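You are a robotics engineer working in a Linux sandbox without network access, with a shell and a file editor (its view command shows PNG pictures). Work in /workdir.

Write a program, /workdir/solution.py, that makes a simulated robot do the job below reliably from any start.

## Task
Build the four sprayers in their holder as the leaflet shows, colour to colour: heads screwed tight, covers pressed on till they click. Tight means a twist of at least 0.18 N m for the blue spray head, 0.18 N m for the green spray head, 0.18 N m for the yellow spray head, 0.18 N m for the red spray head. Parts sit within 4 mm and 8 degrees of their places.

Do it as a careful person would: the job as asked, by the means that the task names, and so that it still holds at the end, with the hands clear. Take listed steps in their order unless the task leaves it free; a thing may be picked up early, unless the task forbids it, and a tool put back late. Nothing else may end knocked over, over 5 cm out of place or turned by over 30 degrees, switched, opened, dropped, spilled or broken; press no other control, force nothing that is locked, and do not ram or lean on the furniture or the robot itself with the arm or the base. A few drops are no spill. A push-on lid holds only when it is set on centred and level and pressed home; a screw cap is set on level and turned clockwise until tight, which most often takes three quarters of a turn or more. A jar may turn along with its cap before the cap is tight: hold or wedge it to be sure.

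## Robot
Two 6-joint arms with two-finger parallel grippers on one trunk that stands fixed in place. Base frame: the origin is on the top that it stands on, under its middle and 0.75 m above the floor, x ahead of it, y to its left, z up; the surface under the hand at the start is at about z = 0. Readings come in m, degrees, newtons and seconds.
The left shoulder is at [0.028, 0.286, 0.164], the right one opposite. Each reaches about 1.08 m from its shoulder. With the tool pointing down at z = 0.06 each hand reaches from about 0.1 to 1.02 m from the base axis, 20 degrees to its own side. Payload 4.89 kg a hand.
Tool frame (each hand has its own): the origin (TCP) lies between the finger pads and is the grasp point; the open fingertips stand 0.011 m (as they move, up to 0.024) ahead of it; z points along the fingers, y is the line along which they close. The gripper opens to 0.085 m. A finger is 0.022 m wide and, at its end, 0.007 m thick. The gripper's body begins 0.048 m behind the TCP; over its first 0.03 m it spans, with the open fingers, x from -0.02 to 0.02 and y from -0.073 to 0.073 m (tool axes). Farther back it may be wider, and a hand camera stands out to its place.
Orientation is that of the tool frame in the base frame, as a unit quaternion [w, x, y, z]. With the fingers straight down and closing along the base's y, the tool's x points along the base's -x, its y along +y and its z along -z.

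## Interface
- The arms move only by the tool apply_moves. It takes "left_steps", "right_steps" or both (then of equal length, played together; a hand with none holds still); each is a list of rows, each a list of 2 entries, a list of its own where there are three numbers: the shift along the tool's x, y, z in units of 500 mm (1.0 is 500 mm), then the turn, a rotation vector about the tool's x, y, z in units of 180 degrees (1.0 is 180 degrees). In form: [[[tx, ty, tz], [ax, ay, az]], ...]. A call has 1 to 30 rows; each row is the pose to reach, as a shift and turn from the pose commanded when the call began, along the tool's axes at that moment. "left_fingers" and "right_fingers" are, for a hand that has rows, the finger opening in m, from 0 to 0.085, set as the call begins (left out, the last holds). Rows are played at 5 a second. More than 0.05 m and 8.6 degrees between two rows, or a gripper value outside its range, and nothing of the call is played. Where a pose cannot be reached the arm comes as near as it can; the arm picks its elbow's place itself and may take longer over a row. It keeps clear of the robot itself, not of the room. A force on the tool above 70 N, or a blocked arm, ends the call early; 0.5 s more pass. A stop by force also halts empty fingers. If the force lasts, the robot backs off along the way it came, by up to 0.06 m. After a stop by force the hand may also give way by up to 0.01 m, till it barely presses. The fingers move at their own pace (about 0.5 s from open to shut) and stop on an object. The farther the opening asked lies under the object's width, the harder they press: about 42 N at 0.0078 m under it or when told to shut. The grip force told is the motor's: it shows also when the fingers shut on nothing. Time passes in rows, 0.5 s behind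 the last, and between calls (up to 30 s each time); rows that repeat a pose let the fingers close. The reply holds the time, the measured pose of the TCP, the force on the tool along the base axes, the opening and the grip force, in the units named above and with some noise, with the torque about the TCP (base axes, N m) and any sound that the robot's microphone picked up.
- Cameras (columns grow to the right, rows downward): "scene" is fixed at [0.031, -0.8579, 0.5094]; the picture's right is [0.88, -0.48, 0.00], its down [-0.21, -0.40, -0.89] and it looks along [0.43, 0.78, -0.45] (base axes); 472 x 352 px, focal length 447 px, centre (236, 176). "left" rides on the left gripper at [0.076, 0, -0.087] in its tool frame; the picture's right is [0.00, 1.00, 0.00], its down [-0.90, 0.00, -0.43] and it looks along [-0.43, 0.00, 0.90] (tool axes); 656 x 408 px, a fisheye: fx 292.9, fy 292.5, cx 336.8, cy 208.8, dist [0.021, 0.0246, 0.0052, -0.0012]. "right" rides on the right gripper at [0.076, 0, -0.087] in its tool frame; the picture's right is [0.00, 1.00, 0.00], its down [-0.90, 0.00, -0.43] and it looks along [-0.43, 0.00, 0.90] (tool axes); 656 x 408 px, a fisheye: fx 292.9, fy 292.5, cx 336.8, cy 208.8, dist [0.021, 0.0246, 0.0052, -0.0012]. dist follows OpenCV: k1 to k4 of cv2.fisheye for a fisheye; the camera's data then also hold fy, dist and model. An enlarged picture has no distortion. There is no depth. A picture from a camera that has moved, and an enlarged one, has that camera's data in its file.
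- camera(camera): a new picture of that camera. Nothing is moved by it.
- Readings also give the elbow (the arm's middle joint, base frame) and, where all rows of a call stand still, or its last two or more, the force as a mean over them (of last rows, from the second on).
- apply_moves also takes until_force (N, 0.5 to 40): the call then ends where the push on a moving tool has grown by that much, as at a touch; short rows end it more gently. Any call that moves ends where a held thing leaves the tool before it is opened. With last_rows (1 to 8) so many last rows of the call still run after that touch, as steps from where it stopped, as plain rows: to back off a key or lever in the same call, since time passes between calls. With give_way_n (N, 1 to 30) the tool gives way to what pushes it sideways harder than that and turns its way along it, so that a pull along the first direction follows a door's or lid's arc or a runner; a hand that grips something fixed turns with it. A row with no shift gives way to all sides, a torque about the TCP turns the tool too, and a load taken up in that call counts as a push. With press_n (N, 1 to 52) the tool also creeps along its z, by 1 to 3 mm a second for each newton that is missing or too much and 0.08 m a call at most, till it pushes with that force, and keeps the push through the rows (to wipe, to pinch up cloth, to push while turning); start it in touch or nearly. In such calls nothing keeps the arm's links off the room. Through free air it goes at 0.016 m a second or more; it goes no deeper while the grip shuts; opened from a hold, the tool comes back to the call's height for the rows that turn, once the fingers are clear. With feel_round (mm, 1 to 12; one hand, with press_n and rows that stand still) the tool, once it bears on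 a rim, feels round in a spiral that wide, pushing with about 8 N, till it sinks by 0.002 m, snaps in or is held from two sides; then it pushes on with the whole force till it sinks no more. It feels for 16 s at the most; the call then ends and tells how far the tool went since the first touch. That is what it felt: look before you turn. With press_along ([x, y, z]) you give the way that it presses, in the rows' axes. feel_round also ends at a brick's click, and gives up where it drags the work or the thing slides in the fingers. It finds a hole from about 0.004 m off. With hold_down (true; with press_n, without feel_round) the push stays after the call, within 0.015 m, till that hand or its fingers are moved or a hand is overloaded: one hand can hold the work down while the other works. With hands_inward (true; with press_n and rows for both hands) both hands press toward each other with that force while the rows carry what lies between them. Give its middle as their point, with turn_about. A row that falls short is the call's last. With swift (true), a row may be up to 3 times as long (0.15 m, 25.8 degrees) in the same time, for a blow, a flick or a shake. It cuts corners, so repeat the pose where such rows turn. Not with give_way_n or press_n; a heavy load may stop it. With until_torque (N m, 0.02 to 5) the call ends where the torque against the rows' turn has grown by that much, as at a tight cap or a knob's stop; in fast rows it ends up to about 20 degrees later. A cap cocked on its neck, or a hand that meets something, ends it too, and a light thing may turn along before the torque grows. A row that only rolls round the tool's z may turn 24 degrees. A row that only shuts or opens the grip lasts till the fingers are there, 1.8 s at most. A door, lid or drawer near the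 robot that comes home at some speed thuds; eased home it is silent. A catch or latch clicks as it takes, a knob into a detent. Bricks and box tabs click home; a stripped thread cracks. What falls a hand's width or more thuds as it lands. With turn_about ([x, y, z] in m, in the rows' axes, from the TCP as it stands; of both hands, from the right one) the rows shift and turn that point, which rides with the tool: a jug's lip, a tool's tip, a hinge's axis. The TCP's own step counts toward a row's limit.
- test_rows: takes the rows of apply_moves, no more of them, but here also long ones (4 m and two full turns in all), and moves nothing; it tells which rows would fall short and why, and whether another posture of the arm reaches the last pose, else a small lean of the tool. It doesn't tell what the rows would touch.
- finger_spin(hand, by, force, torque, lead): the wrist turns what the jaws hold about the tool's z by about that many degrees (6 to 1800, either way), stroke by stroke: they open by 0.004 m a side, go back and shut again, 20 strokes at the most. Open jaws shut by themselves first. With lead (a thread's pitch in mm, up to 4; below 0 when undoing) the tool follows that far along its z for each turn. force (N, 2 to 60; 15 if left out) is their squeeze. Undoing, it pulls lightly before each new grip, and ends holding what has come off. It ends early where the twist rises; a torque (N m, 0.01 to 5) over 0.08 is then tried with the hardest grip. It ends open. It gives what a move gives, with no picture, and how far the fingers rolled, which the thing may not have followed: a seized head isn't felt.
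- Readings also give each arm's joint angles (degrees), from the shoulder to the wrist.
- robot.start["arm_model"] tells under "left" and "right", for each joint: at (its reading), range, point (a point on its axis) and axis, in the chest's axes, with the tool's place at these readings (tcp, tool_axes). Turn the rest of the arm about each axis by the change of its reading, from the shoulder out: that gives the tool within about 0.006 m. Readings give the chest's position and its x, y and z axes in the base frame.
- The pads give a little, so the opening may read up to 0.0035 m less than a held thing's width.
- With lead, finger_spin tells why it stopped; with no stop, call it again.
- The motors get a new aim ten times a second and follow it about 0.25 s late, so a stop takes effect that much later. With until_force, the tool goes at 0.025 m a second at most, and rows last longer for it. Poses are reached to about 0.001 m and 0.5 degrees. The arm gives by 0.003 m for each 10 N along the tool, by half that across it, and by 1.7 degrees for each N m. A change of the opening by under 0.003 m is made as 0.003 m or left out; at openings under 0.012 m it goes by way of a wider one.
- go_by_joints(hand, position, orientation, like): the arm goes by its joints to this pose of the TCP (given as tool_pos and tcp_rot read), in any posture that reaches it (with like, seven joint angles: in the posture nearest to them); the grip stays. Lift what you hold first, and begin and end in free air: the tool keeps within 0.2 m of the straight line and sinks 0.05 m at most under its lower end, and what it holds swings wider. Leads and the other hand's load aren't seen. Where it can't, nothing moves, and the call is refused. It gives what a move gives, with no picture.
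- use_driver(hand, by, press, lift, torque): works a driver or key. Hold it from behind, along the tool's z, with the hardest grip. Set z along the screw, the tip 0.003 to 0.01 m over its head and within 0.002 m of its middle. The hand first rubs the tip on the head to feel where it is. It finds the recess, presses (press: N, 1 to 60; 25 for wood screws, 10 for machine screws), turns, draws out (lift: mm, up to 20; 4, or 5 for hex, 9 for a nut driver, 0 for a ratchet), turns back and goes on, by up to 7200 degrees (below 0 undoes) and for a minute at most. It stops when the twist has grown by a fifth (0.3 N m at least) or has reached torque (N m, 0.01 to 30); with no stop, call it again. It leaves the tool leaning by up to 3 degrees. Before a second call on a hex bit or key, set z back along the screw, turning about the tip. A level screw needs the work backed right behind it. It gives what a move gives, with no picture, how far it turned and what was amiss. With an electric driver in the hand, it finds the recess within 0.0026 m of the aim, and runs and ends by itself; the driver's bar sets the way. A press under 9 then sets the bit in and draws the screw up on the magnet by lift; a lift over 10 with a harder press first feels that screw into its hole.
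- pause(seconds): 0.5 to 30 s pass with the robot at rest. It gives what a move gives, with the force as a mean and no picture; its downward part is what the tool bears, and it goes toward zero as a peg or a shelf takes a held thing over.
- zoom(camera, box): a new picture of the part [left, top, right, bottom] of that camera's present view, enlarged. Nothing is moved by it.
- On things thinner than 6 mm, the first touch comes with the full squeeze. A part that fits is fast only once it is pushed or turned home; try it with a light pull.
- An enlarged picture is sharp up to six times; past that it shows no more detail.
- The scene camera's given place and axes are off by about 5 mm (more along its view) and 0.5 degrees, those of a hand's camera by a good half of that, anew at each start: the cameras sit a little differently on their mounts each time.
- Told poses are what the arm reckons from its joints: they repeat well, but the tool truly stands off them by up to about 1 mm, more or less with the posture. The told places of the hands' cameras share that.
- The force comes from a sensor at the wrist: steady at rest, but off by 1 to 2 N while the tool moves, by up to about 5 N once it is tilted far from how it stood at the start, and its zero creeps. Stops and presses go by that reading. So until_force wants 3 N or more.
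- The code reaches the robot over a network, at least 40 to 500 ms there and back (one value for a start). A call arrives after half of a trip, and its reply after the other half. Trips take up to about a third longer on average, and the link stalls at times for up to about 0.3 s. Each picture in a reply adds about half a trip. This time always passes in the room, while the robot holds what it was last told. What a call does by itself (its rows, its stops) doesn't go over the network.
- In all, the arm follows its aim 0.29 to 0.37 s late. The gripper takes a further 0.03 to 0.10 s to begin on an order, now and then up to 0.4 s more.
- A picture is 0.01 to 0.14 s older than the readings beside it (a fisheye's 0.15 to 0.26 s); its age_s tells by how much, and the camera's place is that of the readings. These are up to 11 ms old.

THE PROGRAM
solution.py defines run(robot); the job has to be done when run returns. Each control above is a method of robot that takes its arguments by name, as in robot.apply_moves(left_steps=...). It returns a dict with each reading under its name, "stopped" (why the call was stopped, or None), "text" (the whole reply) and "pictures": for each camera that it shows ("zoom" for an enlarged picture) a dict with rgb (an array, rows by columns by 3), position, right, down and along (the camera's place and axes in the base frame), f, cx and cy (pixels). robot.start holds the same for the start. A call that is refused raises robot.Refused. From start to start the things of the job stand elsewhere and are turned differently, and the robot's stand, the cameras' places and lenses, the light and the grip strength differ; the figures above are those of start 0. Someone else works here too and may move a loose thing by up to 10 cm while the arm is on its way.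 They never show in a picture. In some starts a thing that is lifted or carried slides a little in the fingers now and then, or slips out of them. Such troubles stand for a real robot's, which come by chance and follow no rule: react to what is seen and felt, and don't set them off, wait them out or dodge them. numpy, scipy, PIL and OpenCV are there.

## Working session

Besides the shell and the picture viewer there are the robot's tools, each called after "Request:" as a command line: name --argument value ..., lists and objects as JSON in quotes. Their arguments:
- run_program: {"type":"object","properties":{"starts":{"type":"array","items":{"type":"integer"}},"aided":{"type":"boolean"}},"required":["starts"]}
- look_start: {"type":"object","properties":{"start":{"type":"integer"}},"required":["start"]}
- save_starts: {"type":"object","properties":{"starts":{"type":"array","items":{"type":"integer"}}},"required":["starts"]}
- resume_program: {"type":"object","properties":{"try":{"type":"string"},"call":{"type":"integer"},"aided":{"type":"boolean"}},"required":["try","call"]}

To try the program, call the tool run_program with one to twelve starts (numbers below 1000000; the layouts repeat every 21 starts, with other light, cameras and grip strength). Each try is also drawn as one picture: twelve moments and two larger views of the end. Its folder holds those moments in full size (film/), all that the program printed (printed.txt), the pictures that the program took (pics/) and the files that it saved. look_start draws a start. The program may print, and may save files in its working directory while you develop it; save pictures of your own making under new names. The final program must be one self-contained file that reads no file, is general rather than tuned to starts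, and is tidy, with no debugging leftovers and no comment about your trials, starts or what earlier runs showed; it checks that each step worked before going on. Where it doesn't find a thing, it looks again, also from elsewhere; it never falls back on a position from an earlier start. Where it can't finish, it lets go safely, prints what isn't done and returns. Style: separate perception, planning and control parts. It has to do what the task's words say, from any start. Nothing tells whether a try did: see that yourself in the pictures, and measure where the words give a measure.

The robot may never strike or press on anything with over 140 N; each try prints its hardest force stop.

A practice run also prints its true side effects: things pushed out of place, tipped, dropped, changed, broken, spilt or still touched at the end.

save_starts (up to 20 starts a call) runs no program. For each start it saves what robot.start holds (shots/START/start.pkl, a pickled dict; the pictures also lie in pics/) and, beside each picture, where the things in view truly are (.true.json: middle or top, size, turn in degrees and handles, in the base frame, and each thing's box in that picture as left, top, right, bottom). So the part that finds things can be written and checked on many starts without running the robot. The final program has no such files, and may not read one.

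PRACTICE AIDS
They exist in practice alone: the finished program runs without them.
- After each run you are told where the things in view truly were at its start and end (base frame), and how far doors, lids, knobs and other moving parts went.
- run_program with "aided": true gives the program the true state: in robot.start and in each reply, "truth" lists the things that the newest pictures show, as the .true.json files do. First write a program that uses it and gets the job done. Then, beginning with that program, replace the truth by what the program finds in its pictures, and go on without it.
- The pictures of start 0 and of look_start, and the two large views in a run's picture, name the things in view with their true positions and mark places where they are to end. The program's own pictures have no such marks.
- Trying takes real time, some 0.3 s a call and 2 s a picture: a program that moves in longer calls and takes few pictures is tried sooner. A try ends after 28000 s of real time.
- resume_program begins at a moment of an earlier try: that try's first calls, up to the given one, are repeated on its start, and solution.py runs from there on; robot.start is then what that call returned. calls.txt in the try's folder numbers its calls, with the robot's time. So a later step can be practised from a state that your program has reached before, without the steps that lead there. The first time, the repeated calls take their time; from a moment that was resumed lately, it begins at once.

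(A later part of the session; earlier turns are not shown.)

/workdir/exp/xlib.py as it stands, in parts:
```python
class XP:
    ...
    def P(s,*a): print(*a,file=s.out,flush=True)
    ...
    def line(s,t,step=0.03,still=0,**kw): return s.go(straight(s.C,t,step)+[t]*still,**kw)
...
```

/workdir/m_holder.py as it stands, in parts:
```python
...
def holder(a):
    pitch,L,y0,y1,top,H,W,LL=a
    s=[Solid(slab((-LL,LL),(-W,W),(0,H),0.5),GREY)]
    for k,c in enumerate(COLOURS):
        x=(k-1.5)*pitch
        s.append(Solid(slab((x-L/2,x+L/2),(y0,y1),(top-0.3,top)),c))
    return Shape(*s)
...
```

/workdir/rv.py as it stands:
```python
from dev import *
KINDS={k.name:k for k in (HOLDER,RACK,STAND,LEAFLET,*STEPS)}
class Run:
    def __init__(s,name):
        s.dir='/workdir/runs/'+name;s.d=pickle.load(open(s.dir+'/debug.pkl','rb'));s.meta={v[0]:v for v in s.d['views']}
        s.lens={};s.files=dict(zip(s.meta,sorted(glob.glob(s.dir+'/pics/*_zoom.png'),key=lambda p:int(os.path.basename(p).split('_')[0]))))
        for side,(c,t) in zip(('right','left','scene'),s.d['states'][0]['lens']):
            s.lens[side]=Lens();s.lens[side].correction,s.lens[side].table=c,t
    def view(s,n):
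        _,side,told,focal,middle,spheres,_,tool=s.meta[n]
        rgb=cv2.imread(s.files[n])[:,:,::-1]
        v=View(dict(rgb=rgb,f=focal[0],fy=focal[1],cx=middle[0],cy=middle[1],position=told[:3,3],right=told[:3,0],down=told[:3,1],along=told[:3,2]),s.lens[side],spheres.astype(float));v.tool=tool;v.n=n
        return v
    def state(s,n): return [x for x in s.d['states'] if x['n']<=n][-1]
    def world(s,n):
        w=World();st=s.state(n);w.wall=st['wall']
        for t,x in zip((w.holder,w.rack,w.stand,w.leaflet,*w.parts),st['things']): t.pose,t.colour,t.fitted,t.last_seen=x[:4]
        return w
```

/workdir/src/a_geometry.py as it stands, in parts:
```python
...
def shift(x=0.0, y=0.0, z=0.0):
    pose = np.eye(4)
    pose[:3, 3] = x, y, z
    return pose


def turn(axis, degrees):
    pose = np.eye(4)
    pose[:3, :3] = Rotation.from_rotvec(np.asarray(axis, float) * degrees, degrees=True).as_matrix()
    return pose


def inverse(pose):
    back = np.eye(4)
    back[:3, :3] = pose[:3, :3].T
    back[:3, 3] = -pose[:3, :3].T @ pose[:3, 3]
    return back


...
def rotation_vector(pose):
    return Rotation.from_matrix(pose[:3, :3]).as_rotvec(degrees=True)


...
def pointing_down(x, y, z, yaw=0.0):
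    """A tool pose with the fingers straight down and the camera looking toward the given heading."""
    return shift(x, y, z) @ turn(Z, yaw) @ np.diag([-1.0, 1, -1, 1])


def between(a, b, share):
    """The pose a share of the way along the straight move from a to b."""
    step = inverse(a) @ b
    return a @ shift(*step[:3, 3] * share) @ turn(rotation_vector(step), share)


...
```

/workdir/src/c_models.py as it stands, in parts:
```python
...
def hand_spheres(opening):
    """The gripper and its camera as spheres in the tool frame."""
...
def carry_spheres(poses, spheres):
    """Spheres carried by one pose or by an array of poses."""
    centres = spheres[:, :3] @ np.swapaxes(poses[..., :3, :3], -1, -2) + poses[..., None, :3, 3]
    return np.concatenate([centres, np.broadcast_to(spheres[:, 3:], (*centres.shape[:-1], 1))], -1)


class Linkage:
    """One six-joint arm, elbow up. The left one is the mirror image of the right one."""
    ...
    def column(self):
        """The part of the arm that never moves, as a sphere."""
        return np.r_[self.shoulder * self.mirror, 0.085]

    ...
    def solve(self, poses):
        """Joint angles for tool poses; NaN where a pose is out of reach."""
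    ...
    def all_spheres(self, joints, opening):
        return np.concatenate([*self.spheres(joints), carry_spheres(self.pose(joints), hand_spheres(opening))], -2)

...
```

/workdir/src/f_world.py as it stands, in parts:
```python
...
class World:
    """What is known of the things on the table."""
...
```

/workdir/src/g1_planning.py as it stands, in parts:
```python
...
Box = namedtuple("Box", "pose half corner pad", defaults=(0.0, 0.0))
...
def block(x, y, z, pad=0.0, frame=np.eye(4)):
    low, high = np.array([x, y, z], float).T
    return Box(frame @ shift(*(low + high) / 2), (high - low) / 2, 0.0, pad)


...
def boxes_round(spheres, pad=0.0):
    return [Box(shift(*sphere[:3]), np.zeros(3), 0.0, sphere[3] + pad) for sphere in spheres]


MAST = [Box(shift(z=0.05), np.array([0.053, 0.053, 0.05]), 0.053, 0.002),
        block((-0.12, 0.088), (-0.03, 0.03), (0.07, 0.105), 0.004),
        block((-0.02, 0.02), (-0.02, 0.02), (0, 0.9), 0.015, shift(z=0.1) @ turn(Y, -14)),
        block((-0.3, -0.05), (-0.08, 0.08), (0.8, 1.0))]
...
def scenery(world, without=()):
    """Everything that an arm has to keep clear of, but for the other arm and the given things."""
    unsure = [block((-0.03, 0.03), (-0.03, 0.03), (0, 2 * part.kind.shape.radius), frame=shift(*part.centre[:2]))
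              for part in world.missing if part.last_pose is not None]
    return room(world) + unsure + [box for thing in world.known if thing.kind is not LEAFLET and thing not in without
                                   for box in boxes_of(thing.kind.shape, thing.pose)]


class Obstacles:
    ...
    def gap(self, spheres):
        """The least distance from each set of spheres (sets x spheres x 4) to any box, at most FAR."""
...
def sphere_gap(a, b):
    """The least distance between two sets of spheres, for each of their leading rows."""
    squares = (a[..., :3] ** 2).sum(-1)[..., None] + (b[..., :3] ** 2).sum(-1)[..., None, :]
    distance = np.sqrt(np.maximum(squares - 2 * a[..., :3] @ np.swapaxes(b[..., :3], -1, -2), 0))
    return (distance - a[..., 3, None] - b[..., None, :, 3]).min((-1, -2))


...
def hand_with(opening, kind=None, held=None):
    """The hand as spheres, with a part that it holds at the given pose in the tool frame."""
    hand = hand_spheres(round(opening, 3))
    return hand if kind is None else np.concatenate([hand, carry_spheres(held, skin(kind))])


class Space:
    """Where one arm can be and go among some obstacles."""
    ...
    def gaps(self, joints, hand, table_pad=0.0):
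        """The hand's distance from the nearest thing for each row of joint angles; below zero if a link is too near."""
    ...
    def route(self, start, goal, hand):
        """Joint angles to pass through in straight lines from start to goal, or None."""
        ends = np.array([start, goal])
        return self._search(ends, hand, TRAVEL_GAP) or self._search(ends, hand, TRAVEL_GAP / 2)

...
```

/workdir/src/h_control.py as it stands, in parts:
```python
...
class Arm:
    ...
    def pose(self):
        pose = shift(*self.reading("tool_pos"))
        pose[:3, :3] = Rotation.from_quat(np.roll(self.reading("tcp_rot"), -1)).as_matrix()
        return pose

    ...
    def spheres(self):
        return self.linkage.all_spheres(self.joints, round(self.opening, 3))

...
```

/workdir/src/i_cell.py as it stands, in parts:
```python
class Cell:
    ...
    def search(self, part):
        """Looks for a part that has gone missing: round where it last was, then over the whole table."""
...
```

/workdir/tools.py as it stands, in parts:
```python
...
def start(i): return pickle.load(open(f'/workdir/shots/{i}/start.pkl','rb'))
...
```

```bash
cd /workdir && grep -nE "^(==|!!|--)|detect|thud" runs/033_start6/log.txt | cut -c1-330 | head -70
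```

```text
40:   detect 20 views: head stand [370 255 12] t0, tube rack [370 -381 29] t0, blue bottle [443 -109 73] t0, green bottle [553 197 73] t0, yellow bottle [468 -222 73] t0, red bottle [455 18 73] t0, blue neck ring [229 -126 5] t0, green neck ring [532 -338 5] t0, yellow neck ring [169 -220 5] t0, red neck ring [195 -376 5] t0, di
41:== advance bottle ['red', 'yellow', 'green', 'blue'] after call 39 cpu 49
42:-- pick red bottle [455 18 73] left cost 0.2 slant 0 w 44 open 64 release 64 to [345.8 -233.9 6.2]
59:-- lowered red bottle True calls 2 at [0.0 0.0 0.8] seat [0.0 0.0 0.0]
64:== advance bottle ['yellow', 'green', 'blue'] after call 52 cpu 49
65:-- pick yellow bottle [468 -222 73] right cost 0.1 slant 0 w 44 open 64 release 64 to [345.5 -124.3 6.2]
82:-- lowered yellow bottle True calls 2 at [0.0 0.0 7.2] seat [0.0 0.0 0.0]
87:== advance bottle ['green', 'blue'] after call 66 cpu 50
92:   detect 2 views: blue bottle MISSING
96:   detect 3 views: blue bottle MISSING
99:   detect 4 views: blue bottle [444 -110 73] t0
100:== advance bottle ['green', 'blue'] after call 75 cpu 52
101:-- pick green bottle [553 197 73] right cost 0.0 slant 0 w 44 open 64 release 64 to [345.1 -14.7 6.2]
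117:-- lowered green bottle True calls 2 at [0.0 0.0 0.4] seat [0.0 0.0 0.0]
122:== advance bottle ['blue'] after call 88 cpu 52
123:-- pick blue bottle [444 -110 73] left cost 0.0 slant 0 w 44 open 64 release 64 to [344.8 94.9 6.2]
128:!! TROUBLE the blue bottle is no longer where it was
130:== advance bottle ['blue'] after call 92 cpu 53
136:   detect 2 views: blue bottle MISSING
140:   detect 3 views: blue bottle MISSING
143:   detect 4 views: blue bottle [444 -110 73] t0
144:== advance bottle ['blue'] after call 102 cpu 55
145:-- pick blue bottle [444 -110 73] left cost 0.1 slant 0 w 44 open 64 release 64 to [344.8 94.9 6.2]
150:!! TROUBLE the blue bottle is no longer where it was
152:== advance bottle ['blue'] after call 106 cpu 55
158:   detect 2 views: blue bottle MISSING
162:   detect 3 views: blue bottle [444 -110 71] t1
163:== advance bottle ['blue'] after call 114 cpu 57
164:-- pick blue bottle [444 -110 71] left cost 0.1 slant 1 w 44 open 64 release 64 to [344.8 94.9 6.2]
180:-- lowered blue bottle True calls 2 at [0.0 0.0 -1.5] seat [0.0 0.0 0.0]
185:== advance neck ring ['red', 'yellow', 'green', 'blue'] after call 128 cpu 57
186:-- pick yellow neck ring [169 -220 5] left cost 0.7 slant 0 w 41 open 61 release 61 to [345.5 -124.3 122.2]
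210:-- lowered yellow neck ring True calls 6 at [0.0 -1.2 -0.5] seat [0.0 0.0 0.0]
215:== advance neck ring ['red', 'green', 'blue'] after call 148 cpu 60
216:-- pick green neck ring [532 -338 5] right cost 0.8 slant 0 w 41 open 61 release 61 to [345.1 -14.7 122.2]
236:-- lowered green neck ring True calls 2 at [0.0 0.0 -0.1] seat [0.0 0.0 0.0]
241:== advance neck ring ['red', 'blue'] after call 164 cpu 63
242:-- pick blue neck ring [229 -127 5] left cost 0.7 slant 0 w 41 open 61 release 61 to [344.8 94.9 122.2]
261:-- lowered blue neck ring True calls 2 at [0.0 0.0 0.3] seat [0.0 0.0 0.0]
266:== advance neck ring ['red'] after call 180 cpu 65
267:-- pick dip tube [267 -381 83] left cost 5.4 slant 30 w 12 open 32 release 32 to [180.0 215.3 2.5]
287:== advance neck ring ['red'] after call 193 cpu 71
288:-- pick red neck ring [194 -376 5] left cost 5.4 slant 20 w 41 open 61 release 61 to [345.8 -233.9 122.2]
311:-- lowered red neck ring True calls 6 at [0.0 -1.2 -0.2] seat [0.0 0.0 0.0]
316:== advance dip tube ['red', 'yellow', 'green', 'blue'] after call 212 cpu 73
317:-- pick dip tube [180 140 8] left cost 6.2 slant 56 w 12 open 32 release 32 to [345.8 -233.9 16.2]
328:  #221 t431 l 16  [314.6 -192.7 325.6] yaw -74.2 F [-0.1 -0.7 0.2] Tz -0.02 w 0.0 29 q -20 row 11 (left hand): the held thing left the tool thud 
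329:!! TROUBLE the dip tube has slipped
330:== advance dip tube ['red', 'yellow', 'green', 'blue'] after call 221 cpu 75
338:   detect 2 views: dip tube MISSING
343:   detect 3 views: dip tube MISSING
349:   detect 4 views: dip tube MISSING
372:   detect 12 views: dip tube MISSING
396:   detect 20 views: dip tube MISSING
421:   detect 28 views: dip tube MISSING
444:   detect 34 views: dip tube MISSING
445:== advance dip tube ['red', 'yellow', 'green', 'blue'] after call 279 cpu 127
446:-- pick dip tube [473 -381 83] right cost 0.5 slant 0 w 12 open 32 release 32 to [345.8 -233.9 16.2]
463:-- lowered dip tube True calls 3 at [0.0 0.0 0.1] seat [0.0 0.0 0.0]
468:== advance dip tube ['yellow', 'green', 'blue'] after call 294 cpu 127
469:-- pick dip tube [336 -380 83] right cost 0.7 slant 0 w 12 open 32 release 32 to [345.5 -124.3 16.2]
486:-- lowered dip tube True calls 3 at [0.0 0.0 -0.3] seat [0.0 0.0 0.0]
491:== advance dip tube ['green', 'blue'] after call 308 cpu 128
492:-- pick dip tube [402 -382 83] right cost 0.5 slant 0 w 12 open 32 release 32 to [345.1 -14.7 16.2]
508:-- lowered dip tube True calls 3 at [0.0 0.0 -0.0] seat [0.0 0.0 0.0]
513:== advance dip tube ['blue'] after call 322 cpu 129
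533:   detect 8 views: dip tube MISSING
555:   detect 16 views: dip tube MISSING
577:   detect 24 views: dip tube MISSING
597:   detect 30 views: dip tube MISSING
```

```bash
cd /workdir && for f in runs/0*/log.txt; do grep -B3 -A0 "has slipped" $f | grep -E "^  #|TROUBLE" | cut -c1-190 | sed "s|^|$(basename $(dirname $f)) |"; done | head -60; ls runs | tr '\n' ' '
```

```text
026_start13   #159 t334 r 1 fingers=0 [220.3 14.6 25.0] yaw -14.5 F [-0.6 -0.7 0.1] Tz 0.02 w 41.1 39 q 72   
026_start13   #160 t336 r 6  [220.3 14.8 203.2] yaw -14.4 F [-0.5 -0.8 -1.3] Tz 0.01 w 41.1 39 q 72   
026_start13   #161 t337 r 12  [247.1 73.6 219.7] yaw -39.7 F [-0.7 -1.2 -0.9] Tz 0.02 w 0.0 28 q 98 row 4 (right hand): the held thing left the tool thud 
026_start13 !! TROUBLE the blue neck ring has slipped
033_start0   #300 t736 l 1 fingers=0 [480.4 328.9 60.0] yaw -84.0 F [0.2 0.2 0.2] Tz 0.00 w 24.9 42 q -93   
033_start0   #301 t738 l 6  [480.3 328.3 236.1] yaw -84.0 F [0.1 0.0 -0.9] Tz -0.01 w 24.9 42 q -93   
033_start0   #302 t740 l 16  [506.1 223.1 255.9] yaw -58.0 F [0.6 -0.1 -0.3] Tz -0.01 w 0.0 34 q -52 row 5 (left hand): the held thing left the tool thud 
033_start0 !! TROUBLE the yellow spray head has slipped
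033_start0   #314 t766 r 1 fingers=0 [135.1 127.8 57.2] yaw 87.8 F [-0.9 0.4 0.2] Tz 0.00 w 24.9 42 q -20   
033_start0   #315 t769 r 6  [135.4 127.9 235.0] yaw 87.8 F [-0.5 0.2 -1.5] Tz 0.00 w 24.9 42 q -20   
033_start0   #316 t772 r 15  [227.6 46.0 259.4] yaw 145.1 F [-0.4 0.3 -0.8] Tz 0.00 w 0.0 27 q -91 row 9 (right hand): the held thing left the tool thud 
033_start0 !! TROUBLE the green spray head has slipped
033_start0   #547 t1332 r 9 force=5 [428.1 399.4 56.6] yaw 0.5 F [-1.4 0.8 0.8] Tz 0.00 w 44.4 0 q 59
033_start0   #548 t1333 r 1 fingers=0 [428.1 399.5 56.8] yaw 0.4 F [-1.5 0.8 0.8] Tz 0.00 w 24.9 42 q 59
033_start0   #549 t1335 r 4  [428.0 399.8 174.2] yaw 0.5 F [-1.6 1.3 -0.1] Tz -0.03 w 0.0 34 q 59 row 4 (right hand): the held thing left the tool
033_start0 !! TROUBLE the green spray head has slipped
033_start5   #130 t292 l 1 fingers=0 [257.2 -268.0 25.4] yaw -19.2 F [0.3 1.4 -0.1] Tz 0.00 w 41.4 38 q 44   
033_start5   #131 t294 l 6  [257.2 -267.8 203.8] yaw -19.2 F [0.3 0.8 -0.6] Tz 0.00 w 41.4 38 q 44   
033_start5   #132 t295 l 9  [337.9 -179.0 219.4] yaw -12.1 F [-0.2 0.4 0.4] Tz 0.01 w 0.0 26 q 41 row 4 (left hand): the held thing left the tool thud 
033_start5 !! TROUBLE the green neck ring has slipped
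033_start6   #219 t426 l 1 fingers=0 [179.7 49.7 26.6] yaw -90.1 F [1.2 -0.2 -2.3] Tz 0.15 w 11.6 37 q -14   
033_start6   #220 t428 l 6  [179.7 49.7 202.8] yaw -90.1 F [1.7 0.0 -2.7] Tz 0.17 w 11.6 37 q -15   
033_start6   #221 t431 l 16  [314.6 -192.7 325.6] yaw -74.2 F [-0.1 -0.7 0.2] Tz -0.02 w 0.0 29 q -20 row 11 (left hand): the held thing left the tool thud 
033_start6 !! TROUBLE the dip tube has slipped
002_start1 003_start9 004_start9 005_start17 006_start15 006_start18 006_start4 007_start18 008_start18 009_start18 010_start18 011_start18 012_start18 013_start18 014_start18 015_start18 016_start18 017_start18 018_start4 018_start9 019_start9 020_start0 020_start1 020_start13 020_start14 020_start19 020_start2 020_start3 020_start4 020_start7 020_start8 021_start13 021_start9 022_start9 023_start9 024_start9 025_start9 026_start0 026_start13 026_start4 026_start9 027_start9 028_start9 029_start9 030_start9 031_start13 032_start4 033_start0 033_start10 033_start11 033_start12 033_start4 033_start5 033_start6 033_start8 034_start4 
```

```bash
cd /workdir && grep -E "inhand" runs/033_start*/log.txt | awk '{print}' | python3 -c "
import sys,re
for l in sys.stdin:
    v=[float(x) for x in re.findall(r'-?\d+\.\d+',l)]
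    if max(map(abs,v[:3]))>1.8 or max(map(abs,v[3:6]))>1.5: print(l.strip()[5:])
"; ls runs/033_start6; cat runs/033_start6/*.json 2>/dev/null | head -c 600
```

```text
033_start0/log.txt:     inhand red bottle [2.4 0.3 -5.3] [0.0 -1.1 -0.1] close 0.79
033_start0/log.txt:     inhand yellow bottle [-0.3 0.0 -2.5] [0.0 -0.2 0.2] close 0.66
033_start10/log.txt:     inhand blue bottle [4.4 0.8 0.3] [-0.0 -1.7 0.0] close 0.74
033_start10/log.txt:     inhand blue bottle [-6.1 -0.7 -4.0] [-0.0 -0.8 0.1] close 0.70
033_start10/log.txt:     inhand blue bottle [3.4 -0.3 0.1] [0.0 -0.6 -0.1] close 0.72
033_start10/log.txt:     inhand green spray head [1.1 1.0 -2.1] [-0.0 0.0 -0.2] close 0.83
033_start10/log.txt:     inhand blue spray head [2.0 -0.5 -0.9] [0.0 -0.7 -0.1] close 0.79
033_start10/log.txt:     inhand yellow pump cover [-0.9 0.4 1.7] [0.0 -8.4 -1.4] close 0.95
033_start10/log.txt:     inhand yellow pump cover [0.2 -0.0 -3.7] [-0.0 2.2 1.1] close 0.98
033_start10/log.txt:     inhand yellow pump cover [0.1 0.5 -0.8] [-0.0 -5.1 1.1] close 0.97
033_start10/log.txt:     inhand yellow pump cover [-1.9 -0.5 -0.6] [0.0 -0.0 -0.2] close 0.96
033_start10/log.txt:     inhand blue pump cover [2.3 0.1 -0.5] [0.0 -0.4 0.2] close 0.79
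033_start11/log.txt:     inhand yellow bottle [1.8 -0.6 2.0] [0.0 -0.3 0.2] close 0.89
033_start11/log.txt:     inhand blue bottle [2.2 0.3 -0.1] [-0.0 0.2 0.0] close 0.73
033_start11/log.txt:     inhand yellow spray head [1.7 -0.5 -1.4] [-0.0 -3.0 -0.2] close 0.72
033_start11/log.txt:     inhand yellow pump cover [-0.6 -0.9 6.0] [-0.0 -0.9 0.1] close 0.93
033_start11/log.txt:     inhand green pump cover [-1.9 -0.2 0.6] [0.0 0.1 0.2] close 0.93
033_start4/log.txt:     inhand red bottle [1.9 0.4 -0.1] [-0.0 -0.1 -0.1] close 0.90
033_start6/log.txt:     inhand yellow bottle [2.7 0.4 -6.4] [0.0 -0.7 -0.2] close 0.78
033_start6/log.txt:     inhand red spray head [2.1 -0.7 -1.5] [0.0 3.5 -0.0] close 0.90
033_start8/log.txt:     inhand yellow bottle [5.6 -0.4 -7.6] [-0.0 -0.4 -0.0] close 0.86
calls.txt
debug.pkl
film
film.png
log.txt
pics
printed.txt
solution.py
```

```bash
cd /workdir && cat exp/xlib.py | head -60; cat build.py; sed -n 440,448p runs/033_start8/calls.txt | cut -c1-200
```

```text
class XP:
    def __init__(s,robot,side):
        s.robot=robot;s.R=dict(robot.start);s.out=open('x.txt','w');s.side=side;s.C=s.pose()
    def P(s,*a): print(*a,file=s.out,flush=True)
    def g(s,k): return np.array(s.R[s.side+'_'+k],float)
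    def pose(s):
        p=shift(*s.g('tool_pos'));p[:3,:3]=Rotation.from_quat(np.roll(s.g('tcp_rot'),-1)).as_matrix();return p
    def go(s,poses,fingers=None,**kw):
        back=inverse(s.C);rows=[]
        for p in poses:
            d=back@p;rows.append([(d[:3,3]/0.5).tolist(),(rotation_vector(d)/180).tolist()])
        if fingers is not None: kw[s.side+'_fingers']=fingers
        r=s.robot.apply_moves(**{s.side+'_steps':rows},**kw);s.R.update(r);s.C=p
        if r['stopped']: s.C=s.pose()
        return r
    def line(s,t,step=0.03,still=0,**kw): return s.go(straight(s.C,t,step)+[t]*still,**kw)
    def pause(s,t=0.5): s.R.update(s.robot.pause(seconds=t))
    def truth(s):
        r=s.robot.zoom(camera=s.side,box=[200,100,470,400]);return r['truth']
    def yaw(s): q=s.pose();return np.degrees(np.arctan2(-q[0,1],q[1,1]))
    def say(s,tag,r=None):
        s.P(tag,f(s.g('tool_pos')),'yaw %.1f'%s.yaw(),'F',f(s.g('force'),1),'T',f(s.g('ft_torque'),1,2),'w %.1f'%(s.g('gripper_width')*1000),(r or {}).get('stopped') or '',(r or {}).get('heard',''))
f=lambda v,k=1000,d=1:'['+' '.join('%6.*f'%(d,x*k) for x in np.ravel(v))+']'
import glob,sys
src=''.join(open(f).read() for f in sorted(glob.glob('/workdir/src/*.py')))
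for extra in sys.argv[1:]: src+='\n\n'+open(extra).read()
open('/workdir/solution.py','w').write(src)
print(len(src.splitlines()),'lines')
440 900.8 s apply_moves
441 900.9 s zoom
442 901.8 s apply_moves
443 905.1 s apply_moves
444 906.7 s apply_moves
445 908.1 s apply_moves
446 908.9 s apply_moves
447 909.8 s apply_moves
448 910.6 s apply_moves
```

```bash
cd /workdir && cat > exp/e41.py <<'E'
def run(robot):
    x=XP(robot,'left');x.P(x.R['left_joint angles'],x.R['right_joint angles'])
    def test(d):
        p=shift(*d)@x.C;e=inverse(x.C)@p
        r=robot.test_rows(left_steps=[[(e[:3,3]/0.5).tolist(),(rotation_vector(e)/180).tolist()]])
        x.P(d,{k:v for k,v in r.items() if k not in('pictures','text')});x.P(r['text'][:700])
    for d in ((0,0,0.01),(0,0,0.03),(0,0,0.1),(0.03,0,0.03),(0,-0.05,0.03),(0.1,0,0.1)): test(d)
    r=x.line(shift(z=0.05)@x.C);x.P(r['text'])
E
python build.py exp/xlib.py exp/e41.py
```

```text
2230 lines
```

Request:
resume_program --try "033_start8" --call 445

```text
start 8: the program ran to its end; ended at 909 s after 7 calls; force stops 0; side effects: sp head green is still touched; picture: runs/035_start8/film.png
truly, at the start (base frame, m): blue label bottle middle [0.422, -0.094, 0.073], turned -40.0 degrees; blue neck ring middle [0.248, -0.396, 0.006], turned 122.0 degrees; dip tube middle [0.267, -0.33, 0.083], turned -90.0 degrees; green label bottle middle [0.401, 0.384, 0.073], turned 131.0 degrees; green neck ring middle [0.062, -0.225, 0.006], turned -25.0 degrees; dip tube middle [0.337, -0.331, 0.083], turned -91.0 degrees; yellow label bottle middle [0.433, -0.191, 0.073], turned 171.0 degrees; yellow neck ring middle [0.152, -0.119, 0.006], turned -87.0 degrees; dip tube middle [0.403, -0.33, 0.083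], turned -90.0 degrees; red label bottle middle [0.454, 0.091, 0.073], turned -157.0 degrees; red neck ring middle [0.18, -0.181, 0.006], turned -93.0 degrees; dip tube middle [0.472, -0.331, 0.083], turned -90.0 degrees; blue spray head middle [0.564, 0.289, 0.029], turned -109.0 degrees; blue pump cover middle [0.232, 0.136, 0.008], turned -117.0 degrees; green spray head middle [0.183, 0.334, 0.015], turned 74.0 degrees; green pump cover middle [0.249, -0.056, 0.008], turned 171.0 degrees
truly, at the end (base frame, m): blue label bottle middle [0.345, 0.145, 0.079], turned -91.0 degrees; blue neck ring middle [0.347, 0.144, 0.128], turned 87.0 degrees; green label bottle middle [0.345, 0.035, 0.079], turned 90.0 degrees; green neck ring middle [0.345, 0.034, 0.128], turned 29.0 degrees; dip tube middle [0.346, 0.145, 0.091], turned -67.0 degrees; yellow label bottle middle [0.345, -0.075, 0.079], turned -92.0 degrees; yellow neck ring middle [0.346, -0.075, 0.128], turned -78.0 degrees; dip tube middle [0.344, 0.034, 0.091], turned -44.0 degrees; red label bottle middle [0.345, -0.185, 0.079], turned 88.0 degrees; red neck ring middle [0.345, -0.184, 0.128], turned -77.0 degrees; dip tube middle [0.345, -0.075, 0.091], turned -51.0 degrees; blue spray head middle [0.345, 0.134, 0.163], turned -91.0 degrees; blue pump cover middle [0.232, 0.136, 0.008], turned -117.0 degrees; green spray head middle [0.182, 0.333, 0.11], turned 75.0 degrees; green pump cover middle [0.249, -0.056, 0.008], turned 171.0 degrees; yellow spray head middle [0.347, -0.086, 0.163], turned -79.0 degrees
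```

```bash
cd /workdir && cut -c1-600 runs/035_start8/x.txt
```

```text
[-4.8, -33.4, 0.0, 145.3, 83.5, 99.6, 162.6] [60.1, -4.8, 0.0, 49.8, 44.7, 90.1, -89.6]
(0, 0, 0.01) {'stopped': None, 'left hand would fall short': "row 1 (row 1: the arm would meet the robot's body; short by 0.01 m and 0.0 degrees; no clear posture reaches the last pose from here; it does with the tool turned by [13.0, -3.0, -7.0] degrees about the base axes)"}
left hand would fall short: row 1 (row 1: the arm would meet the robot's body; short by 0.01 m and 0.0 degrees; no clear posture reaches the last pose from here; it does with the tool turned by [13.0, -3.0, -7.0] degrees about the base axes)
(0, 0, 0.03) {'stopped': None, 'left hand would fall short': "row 1 (row 1: the arm would meet the robot's body; short by 0.03 m and 0.0 degrees; no clear posture reaches the last pose from here; it does with the tool turned by [13.0, -3.0, -7.0] degrees about the base axes)"}
left hand would fall short: row 1 (row 1: the arm would meet the robot's body; short by 0.03 m and 0.0 degrees; no clear posture reaches the last pose from here; it does with the tool turned by [13.0, -3.0, -7.0] degrees about the base axes)
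(0, 0, 0.1) {'stopped': None, 'left hand would fall short': "row 1 (row 1: the arm would meet the robot's body; short by 0.1 m and 0.0 degrees; another posture of the arm reaches the last pose)"}
left hand would fall short: row 1 (row 1: the arm would meet the robot's body; short by 0.1 m and 0.0 degrees; another posture of the arm reaches the last pose)
(0.03, 0, 0.03) {'stopped': None, 'every row is in reach': ''}
every row is in reach
(0, -0.05, 0.03) {'stopped': None, 'every row is in reach': ''}
every row is in reach
(0.1, 0, 0.1) {'stopped': None, 'every row is in reach': ''}
every row is in reach
time_s: 909.2
left_tool_pos: [0.1719, 0.3356, 0.1156]
left_tcp_rot: [-0.033, 0.958, -0.127, -0.255]
left_force: [1.4, -0.6, -1.1]
left_ft_torque: [0.11, 0.25, -0.07]
left_gripper_width: 0.0799
left_grasp_force: 36.9
left_joint angles: [-4.8, -33.5, 0.0, 145.3, 83.5, 99.6, 162.5]
left_elbow: [-0.173, 0.3928, 0.519]
left hand out of reach, approached as far as the arm can: row 1 (row 1: the arm would meet the robot's body; short by 0.025 m and 0.0 degrees)
right_tool_pos: [0.1137, -0.0581, 0.6225]
right_tcp_rot: [0.002, 0.965, -0.261, 0.0]
right_force: [-0.6, -0.7, -0.8]
right_ft_torque: [0.11, -0.1, -0.01]
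right_gripper_width: 0.0853
right_grasp_force: 0.1
right_joint angles: [60.1, -4.8, 0.0, 49.8, 44.7, 90.1, -89.6]
right_elbow: [0.036, -0.4472, 0.5882]
left joints allow a turn about the tool's z of: [0.0, -10.0]
chest position: [0.0, 0.0001, 0.1641]
chest axes: [[1.0, 0.0, 0.0], [0.0, 1.0, 0.0], [0.0, 0.0, 1.0]]
```

```bash
cd /workdir && cat pl.py | head -30; cat > t.py <<'E'
from dev import *
st=pickle.load(open('shots/8/start.pkl','rb'))
L=Linkage('left',st)
q=np.array([-4.8,-33.4,145.3,83.5,99.6,162.6])
print(L.pose(q)[:3,3],L.shoulder)
up,fo,wr=L.spheres(q);h=carry_spheres(L.pose(q),hand_spheres(0.08))
print('wrist-upper',sphere_gap(wr,up),'hand-upper',sphere_gap(h,up),'hand-fore',sphere_gap(h,fo))
for n,a in (('wr',wr),('h',h),('fo',fo)):
    d=np.linalg.norm(a[:,None,:3]-up[None,:,:3],axis=2)-a[:,None,3]-up[None,:,3];i,j=np.unravel_index(d.argmin(),d.shape);print(n,i,j,d.min(),a[i],up[j])
print(Obstacles(MAST).gap(np.concatenate([up,fo,wr,h])[None]))
E
OMP_NUM_THREADS=1 python t.py; grep -h -o "NOTE.*" runs/0*/log.txt | cut -c1-150 | sed 's/[0-9.-]\+/N/g' | sort | uniq -c | sort -rn | head
```

```text
from rv import *
from tools import start
from multiprocessing import Pool
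def one(i):
    w,_=world_of(i);st=start(i);L=[Linkage(s,st) for s in('right','left')];out=[f'== {i}']
    w.fixtures=[Box(shift(*l.column[:2],0.02),np.array([0.078,0.078,0.02]),0.078) for l in L]
    for kind in STEPS:
        row=[]
        for c in COLOURS[::-1]:
            p=[p for p in w.parts if p.kind is kind and not p.fitted and p.colour in(c,'')][0];seat=w.seat(kind,c)
            if p.pose is None: row.append('MISSING');p.pose=seat;p.fitted=True;p.colour=c;continue
            seats=twins(kind,seat@turn(Z,819) if kind is HEAD else seat)
            for n in range(5):
                t=time.process_time();T=plan_transfer(w,L,p,seats,True);tag=''
                if T is None: T=plan_detour(w,L,p,seats);tag='DOWN'
                if T is None: T=plan_clearing(w,L,p);tag='CLEAR'
                if T is None: row.append(f'NONE({p.centre.round(2)})');break
                row.append(f'{tag}{T.linkage.side[0]} {T.cost:.1f} s{slant_of(T.part.pose@T.grip.tool):.0f} +{(T.opening-T.grip.width)*1000:.0f} ({time.process_time()-t:.1f}s)')
                T.part.pose=T.goal
                if not tag: break
            p.pose=seat;p.fitted=True;p.colour=c
        out.append('  '+kind.name[-5:]+' '+' | '.join(row))
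    return '\n'.join(out)
if __name__=='__main__':
    with Pool(2) as p:
        for r in p.imap(one,[int(a) for a in sys.argv[1:]] or SETS): print(r,flush=True)
[0.1717 0.3355 0.1152] [ 0.06   -0.4201  0.1641]
wrist-upper 0.09122522312264109 hand-upper 0.021875808099962868 hand-fore 0.08720259109595992
wr 10 4 0.09122522312264097 [0.2497 0.3149 0.2558 0.046 ] [0.0684 0.3205 0.1641 0.066 ]
h 24 5 0.021875808099962812 [0.1671 0.269  0.1517 0.0075] [0.0726 0.2706 0.1641 0.066 ]
fo 0 15 -0.11200000000000004 [-0.1606  0.251   0.5189  0.066 ] [-0.1616  0.263   0.5189  0.058 ]
[0.04]
```

```bash
cd /workdir && cat > exp/e42.py <<'E'
import pickle,re
def run(robot):
    out=[];rng=np.random.default_rng(0)
    R=robot.start
    for side in ('right','left'):
        x=XP(robot,side);L=Linkage(side,R);m=L.mirror[1]
        for k in range(450):
            mode=k%3
            c=np.array([(0.06,-0.3*m),(0.0,0.0),(0.06,0.3*m)][mode])
            if mode==0: c=c+[0,rng.uniform(-0.1,0.03)*m]
            a=rng.uniform(-80,80);d=np.array([np.cos(np.radians(a)),np.sin(np.radians(a)),0])
            z=rng.uniform(0.02,0.25)
            O=turn(Z,rng.uniform(0,360));O=O@turn(X,rng.uniform(0,45)*(rng.random()<0.7))@inverse(O)@pointing_down(0,0,0,rng.uniform(-180,180))
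            S=shift(*np.r_[c,z]+0.3*d)@O;T=shift(*np.r_[c,z])@O
            q=L.solve(S);q0=L.solve(x.C)
            if not np.isfinite(q[0]): continue
            mid=L.pose((q+q0)/2)
            rows=[]
            for p in (mid,S,T):
                e=inverse(x.C)@p;rows.append([(e[:3,3]/0.5).tolist(),(rotation_vector(e)/180).tolist()])
            try: r=robot.test_rows(**{side+'_steps':rows})
            except robot.Refused as e: continue
            out.append((side,mode,S,T,r['text']))
    pickle.dump((out,{k:v for k,v in R.items() if k!='pictures'}),open('t.pkl','wb'))
E
python build.py exp/xlib.py exp/e42.py
```

```text
2246 lines
```

Request:
run_program --starts '[8]'

```text
start 8: the program ran to its end; ended at 31 s after 677 calls; force stops 0; side effects: none; picture: runs/036_start8/film.png
truly, at the start (base frame, m): blue label bottle middle [0.422, -0.094, 0.073], turned -40.0 degrees; blue neck ring middle [0.248, -0.396, 0.006], turned 122.0 degrees; dip tube middle [0.267, -0.33, 0.083], turned -90.0 degrees; green label bottle middle [0.401, 0.384, 0.073], turned 131.0 degrees; green neck ring middle [0.062, -0.225, 0.006], turned -25.0 degrees; dip tube middle [0.337, -0.331, 0.083], turned -91.0 degrees; yellow label bottle middle [0.433, -0.191, 0.073], turned 171.0 degrees; yellow neck ring middle [0.152, -0.119, 0.006], turned -87.0 degrees; dip tube middle [0.403, -0.33, 0.083], turned -90.0 degrees; red label bottle middle [0.454, 0.091, 0.073], turned -157.0 degrees; red neck ring middle [0.18, -0.181, 0.006], turned -93.0 degrees; dip tube middle [0.472, -0.331, 0.083], turned -90.0 degrees; blue spray head middle [0.564, 0.289, 0.029], turned -109.0 degrees; blue pump cover middle [0.232, 0.136, 0.008], turned -117.0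 degrees; green spray head middle [0.183, 0.334, 0.015], turned 74.0 degrees; green pump cover middle [0.249, -0.056, 0.008], turned 171.0 degrees
truly, at the end (base frame, m): blue label bottle middle [0.422, -0.094, 0.073], turned -40.0 degrees; blue neck ring middle [0.248, -0.396, 0.006], turned 122.0 degrees; dip tube middle [0.267, -0.33, 0.083], turned -90.0 degrees; green label bottle middle [0.401, 0.384, 0.073], turned 131.0 degrees; green neck ring middle [0.062, -0.225, 0.006], turned -25.0 degrees; dip tube middle [0.337, -0.331, 0.083], turned -91.0 degrees; yellow label bottle middle [0.433, -0.191, 0.073], turned 171.0 degrees; yellow neck ring middle [0.152, -0.119, 0.006], turned -87.0 degrees; dip tube middle [0.403, -0.33, 0.083], turned -90.0 degrees; red label bottle middle [0.454, 0.091, 0.073], turned -157.0 degrees; red neck ring middle [0.18, -0.181, 0.006], turned -93.0 degrees; dip tube middle [0.472, -0.331, 0.083], turned -90.0 degrees; blue spray head middle [0.564, 0.289, 0.029], turned -109.0 degrees; blue pump cover middle [0.232, 0.136, 0.008], turned -117.0 degrees; green spray head middle [0.183, 0.334, 0.015], turned 74.0 degrees; green pump cover middle [0.249, -0.056, 0.008], turned 171.0 degrees
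```

```bash
cd /workdir && cat > t.py <<'E'
from dev import *
import re,collections
out,R=pickle.load(open('runs/036_start8/t.pkl','rb'))
Ls={s:Linkage(s,R) for s in('left','right')}
why=collections.Counter();rows=[]
for side,mode,S,T,text in out:
    L=Ls[side];O=Ls['left' if side=='right' else 'right'];oq=np.delete(R[O.side+'_joint angles'],2)
    m=re.search(r'short: (.*?) \((row \d): (.*?); short by ([\d.]+) m and ([\d.]+)',text)
    if not m: why['ok']+=1;continue
    why[(m.group(2),m.group(3)[:60])]+=1
    if m.group(2)!='row 3': continue
    d=float(m.group(4));P=between(T,S,d/0.3);q=L.solve(P)
    if not np.isfinite(q[0]): why['nan']+=1;continue
    up,fo,wr=L.spheres(q);h=carry_spheres(P,hand_spheres(0.085));os_=O.all_spheres(oq,0.085)
    feet=[Box(shift(*l.column[:2],0.02),np.array([0.078,0.078,0.02]),0.078) for l in Ls.values()]
    g=dict(wu=sphere_gap(wr,up),hu=sphere_gap(h,up),hf=sphere_gap(h,fo),ho=sphere_gap(h,os_),lo=sphere_gap(np.r_[up[3:],fo,wr],os_),hm=Obstacles(MAST).gap(h[None])[0],lm=Obstacles(MAST).gap(np.r_[up[3:],fo,wr][None])[0],hfoot=Obstacles(feet).gap(h[None])[0])
    for k in('hm','lm','hfoot'):
        if g[k]>0.0399: g[k]=1
    k=min(g,key=g.get);rows.append((k,g[k],m.group(3)[:40],side,P[:3,3].round(3),q.round(0)))
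print(why)
for k in sorted({r[0] for r in rows}):
    for w in {r[2] for r in rows if r[0]==k}:
        v=np.array([r[1] for r in rows if r[0]==k and r[2]==w])*1000
        print(k,w,len(v),np.percentile(v,[0,25,50,75,90,100]).round(0))
for r in sorted(rows,key=lambda r:-r[1])[:25]: print(r)
E
OMP_NUM_THREADS=1 python t.py | cut -c1-260
```

```text
Counter({('row 3', "the arm would meet the robot's body"): 362, 'nan': 131, ('row 3', 'the arm would meet the other arm'): 114, ('row 2', 'the arm would meet the other arm'): 88, ('row 2', 'joint 6 at its end (1 is at the shoulder)'): 69, 'ok': 19, ('row 3', '
hm the arm would meet the robot's body 131 [-42. -26. -22. -18. -15.  -4.]
ho the arm would meet the other arm 88 [-17.   4.  10.  16.  20.  30.]
hu the arm would meet the robot's body 100 [ 1. 14. 19. 23. 25. 30.]
lm the arm would meet the other arm 5 [-18.  -7.  -3.  -2.   1.   3.]
lm the arm would meet the robot's body 18 [-30. -26. -20. -15.  -5.  21.]
lo the arm would meet the robot's body 1 [-3. -3. -3. -3. -3. -3.]
lo the arm would meet the other arm 19 [-18. -14. -10.  -1.   7.  33.]
('lo', np.float64(0.032639433411819636), 'the arm would meet the other arm', 'left', array([ 0.174, -0.128,  0.247]), array([ 73.,  10.,  97., 109., 110., -27.]))
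('hu', np.float64(0.030215730125139437), "the arm would meet the robot's body", 'left', array([0.161, 0.471, 0.22 ]), array([ -64.,  -42.,  133.,   64.,  106., -152.]))
('ho', np.float64(0.030091504171869697), 'the arm would meet the other arm', 'right', array([0.133, 0.212, 0.227]), array([ 61.,  11., 106., 134.,  64., -57.]))
('hu', np.float64(0.028669840209878297), "the arm would meet the robot's body", 'right', array([ 0.176, -0.413,  0.235]), array([  0., -49., 137.,  73., 122., 118.]))
('hu', np.float64(0.026652462113487374), "the arm would meet the robot's body", 'right', array([ 0.235, -0.29 ,  0.192]), array([ -17.,  -51.,  140.,   81.,   80., -143.]))
('hu', np.float64(0.025780024248292274), "the arm would meet the robot's body", 'left', array([0.228, 0.294, 0.088]), array([ -3., -47., 155., 109.,  90.,  75.]))
('hu', np.float64(0.02564888579456316), "the arm would meet the robot's body", 'right', array([ 0.224, -0.464,  0.143]), array([-56., -27., 138.,  79.,  95., -36.]))
('hu', np.float64(0.025514520673565452), "the arm would meet the robot's body", 'left', array([0.226, 0.288, 0.098]), array([ -1., -47., 154., 107.,  90., -74.]))
('hu', np.float64(0.025302930625108536), "the arm would meet the robot's body", 'left', array([0.116, 0.209, 0.186]), array([ 11., -48., 139.,  73.,  75., -15.]))
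('hu', np.float64(0.025286294607824403), "the arm would meet the robot's body", 'right', array([ 0.132, -0.557,  0.155]), array([-103.,  -30.,  138.,   76.,   98.,  -15.]))
('hu', np.float64(0.025193284785755637), "the arm would meet the robot's body", 'right', array([ 0.126, -0.625,  0.1  ]), array([-124.,  -35.,  148.,   94.,   81.,   42.]))
('hu', np.float64(0.02512115368762846), "the arm would meet the robot's body", 'left', array([0.124, 0.238, 0.194]), array([  27.,  -56.,  141.,   85.,   90., -111.]))
('hu', np.float64(0.025004537958041), "the arm would meet the robot's body", 'left', array([0.223, 0.283, 0.134]), array([  1., -49., 149., 100.,  90., -96.]))
('hu', np.float64(0.024931924622015822), "the arm would meet the robot's body", 'right', array([ 0.219, -0.385,  0.142]), array([-24., -25., 138.,  79.,  99., -49.]))
('hu', np.float64(0.024583096758983805), "the arm would meet the robot's body", 'right', array([ 0.21 , -0.493,  0.109]), array([-73., -26., 143.,  84.,  93., -34.]))
('hu', np.float64(0.024399728657691522), "the arm would meet the robot's body", 'left', array([0.145, 0.226, 0.113]), array([  27.,  -49.,  152.,  104.,   90., -109.]))
('hu', np.float64(0.024285752180034134), "the arm would meet the robot's body", 'right', array([ 0.181, -0.361,  0.042]), array([   6.,  -12.,  151.,  105.,  112., -122.]))
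('hu', np.float64(0.024282567804767494), "the arm would meet the robot's body", 'left', array([0.16 , 0.608, 0.119]), array([-101.,  -48.,  151.,  103.,   90.,  -73.]))
('hu', np.float64(0.02406572091813848), "the arm would meet the robot's body", 'right', array([ 0.225, -0.287,  0.121]), array([  0., -49., 151., 102.,  90.,  74.]))
('hu', np.float64(0.02377779230721469), "the arm would meet the robot's body", 'right', array([ 0.184, -0.276,  0.193]), array([  6., -56., 141.,  85.,  91., 111.]))
('hu', np.float64(0.02365367112569261), "the arm would meet the robot's body", 'left', array([0.153, 0.265, 0.181]), array([ 19., -54., 142.,  86.,  94., -57.]))
('hu', np.float64(0.023556996786163645), "the arm would meet the robot's body", 'left', array([0.19 , 0.253, 0.136]), array([ 13., -49., 149.,  99.,  90., -75.]))
('hu', np.float64(0.0234925406990847), "the arm would meet the robot's body", 'right', array([ 0.161, -0.607,  0.19 ]), array([-122.,  -28.,  133.,   66.,   78.,   -1.]))
('hu', np.float64(0.02348553507611817), "the arm would meet the robot's body", 'right', array([ 0.197, -0.248,  0.161]), array([ -1., -52., 145.,  87.,  80.,  36.]))
('ho', np.float64(0.023121071773854904), 'the arm would meet the other arm', 'right', array([0.136, 0.121, 0.125]), array([ 68.,  13., 109., 122.,  90., 114.]))
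```

```bash
cd /workdir && ls runs/033_start12 runs/033_start12/pics | head -30 | tr '\n' ' '; head -8 runs/033_start12/log.txt | cut -c1-150; cat tools.py | grep -n "def start" -A4
```

```text
runs/033_start12: calls.txt debug.pkl film film.png log.txt pics printed.txt solution.py  runs/033_start12/pics: 000_left.json 000_left.png 000_right.json 000_right.png 000_scene.json 000_scene.png 005_zoom.json 005_zoom.png 006_zoom.json 006_zoom.png 008_zoom.json 008_zoom.png 009_zoom.json 009_zoom.png 012_zoom.json 012_zoom.png 013_zoom.json 013_zoom.png 016_zoom.json   #1 t2 r 4  [555.7 -215.0 450.3] yaw -0.0 F [-0.1 0.1 0.0] Tz 0.00 w 85.2 0 q 8   
  #2 t3 l 4  [601.6 201.1 449.5] yaw -0.0 F [-0.3 0.4 -0.4] Tz -0.02 w 85.2 0 q 9   
  #3 t7 r 14  [439.5 -79.9 419.7] yaw 90.2 F [0.5 -0.1 0.3] Tz 0.01 w 85.2 0 q -63   
  #4 zoom right
  #5 zoom right
  #6 t12 r 14  [449.8 -319.9 420.1] yaw -0.2 F [0.2 0.6 0.2] Tz 0.01 w 85.2 0 q -5   
  #7 zoom right
  #8 zoom right
2:def start(i): return pickle.load(open(f'/workdir/shots/{i}/start.pkl','rb'))
3-def montage(ims, cols, path, scale=1.0):
4-    h=max(i.shape[0] for i in ims); w=max(i.shape[1] for i in ims)
5-    rows=(len(ims)+cols-1)//cols
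6-    M=np.zeros((rows*h,cols*w,3),np.uint8)
```

Request:
save_starts --starts '[12,5,6,10,11]'

```text
shots/12: start.pkl, pics/000_scene.true.json, pics/000_right.true.json, pics/000_left.true.json
shots/5: start.pkl, pics/000_scene.true.json, pics/000_right.true.json, pics/000_left.true.json
shots/6: start.pkl, pics/000_scene.true.json, pics/000_right.true.json, pics/000_left.true.json
shots/10: start.pkl, pics/000_scene.true.json, pics/000_right.true.json, pics/000_left.true.json
shots/11: start.pkl, pics/000_scene.true.json, pics/000_right.true.json, pics/000_left.true.json
```

```bash
cd /workdir && cat > t.py <<'E'
from dev import *
st=pickle.load(open('shots/12/start.pkl','rb'))
L,R=Linkage('left',st),Linkage('right',st)
ql=L.solve(pointing_down(0.36,0.27,0.42,155)@turn(Y,-12));qr=R.solve(pointing_down(0.499,-0.164,0.3813,55.2));print(ql,qr)
goal=L.solve(pointing_down(0.296,0.03,0.23,90)@shift(-0.04));print(goal)
w=World([Box(shift(*l.column[:2],0.02),np.array([0.078,0.078,0.02]),0.078) for l in (L,R)]+boxes_round([(*st["pictures"]["scene"]["position"],0.12)]))
w.holder.pose=shift(0.296,-0.02)@turn(Z,-90)
ql0=np.delete(st['left_joint angles'],2);s=L.all_spheres(ql0,0.085);w.wall=max(w.wall,(s[:,1]+s[:,3]).max());print(w.wall)
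unseen=[block((0.2, 2), (-0.33, 0.33), (0, 0.16))]
h=hand_with(0.085)
for name,b in (('room',scenery(w)),('unseen',unseen),('other',boxes_round(R.all_spheres(qr,0.085),0.015))):
    print(name,Space(L,b).gaps(np.array([ql,goal]),h))
sp=Space(L,scenery(w)+unseen+boxes_round(R.all_spheres(qr,0.085),0.015));print(sp.route(ql,goal,h))
E
OMP_NUM_THREADS=1 python t.py | cut -c1-260; cat runs/033_start12/printed.txt
```

```text
[  6.016  -15.6449  90.4018  63.3921  93.8781 161.4021] [ 14.971   -0.0334  85.0283  84.9949  90.     -40.229 ]
[ 37.4895 -10.2961 116.6319 106.3358  90.     127.4895]
0.53
room [ 0.04   -0.0141]
unseen [0.04 0.04]
other [0.04 0.04]
[array([  6.016 , -15.6449,  90.4018,  63.3921,  93.8781, 161.4021]), array([ 30.7531,  -4.0766, 100.8193,  96.7426,  90.    , 120.7531]), array([ 37.4895, -10.2961, 116.6319, 106.3358,  90.    , 127.4895])]
Stopped: the left arm finds no free way.
Not fitted: blue bottle, green bottle, yellow bottle, red bottle, blue neck ring, green neck ring, yellow neck ring, red neck ring, blue dip tube, green dip tube, yellow dip tube, red dip tube, blue spray head, green spray head, yellow spray head, red spray head, blue pump cover, green pump cover, yellow pump cover, red pump cover.
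calls 32 cpu 4
```

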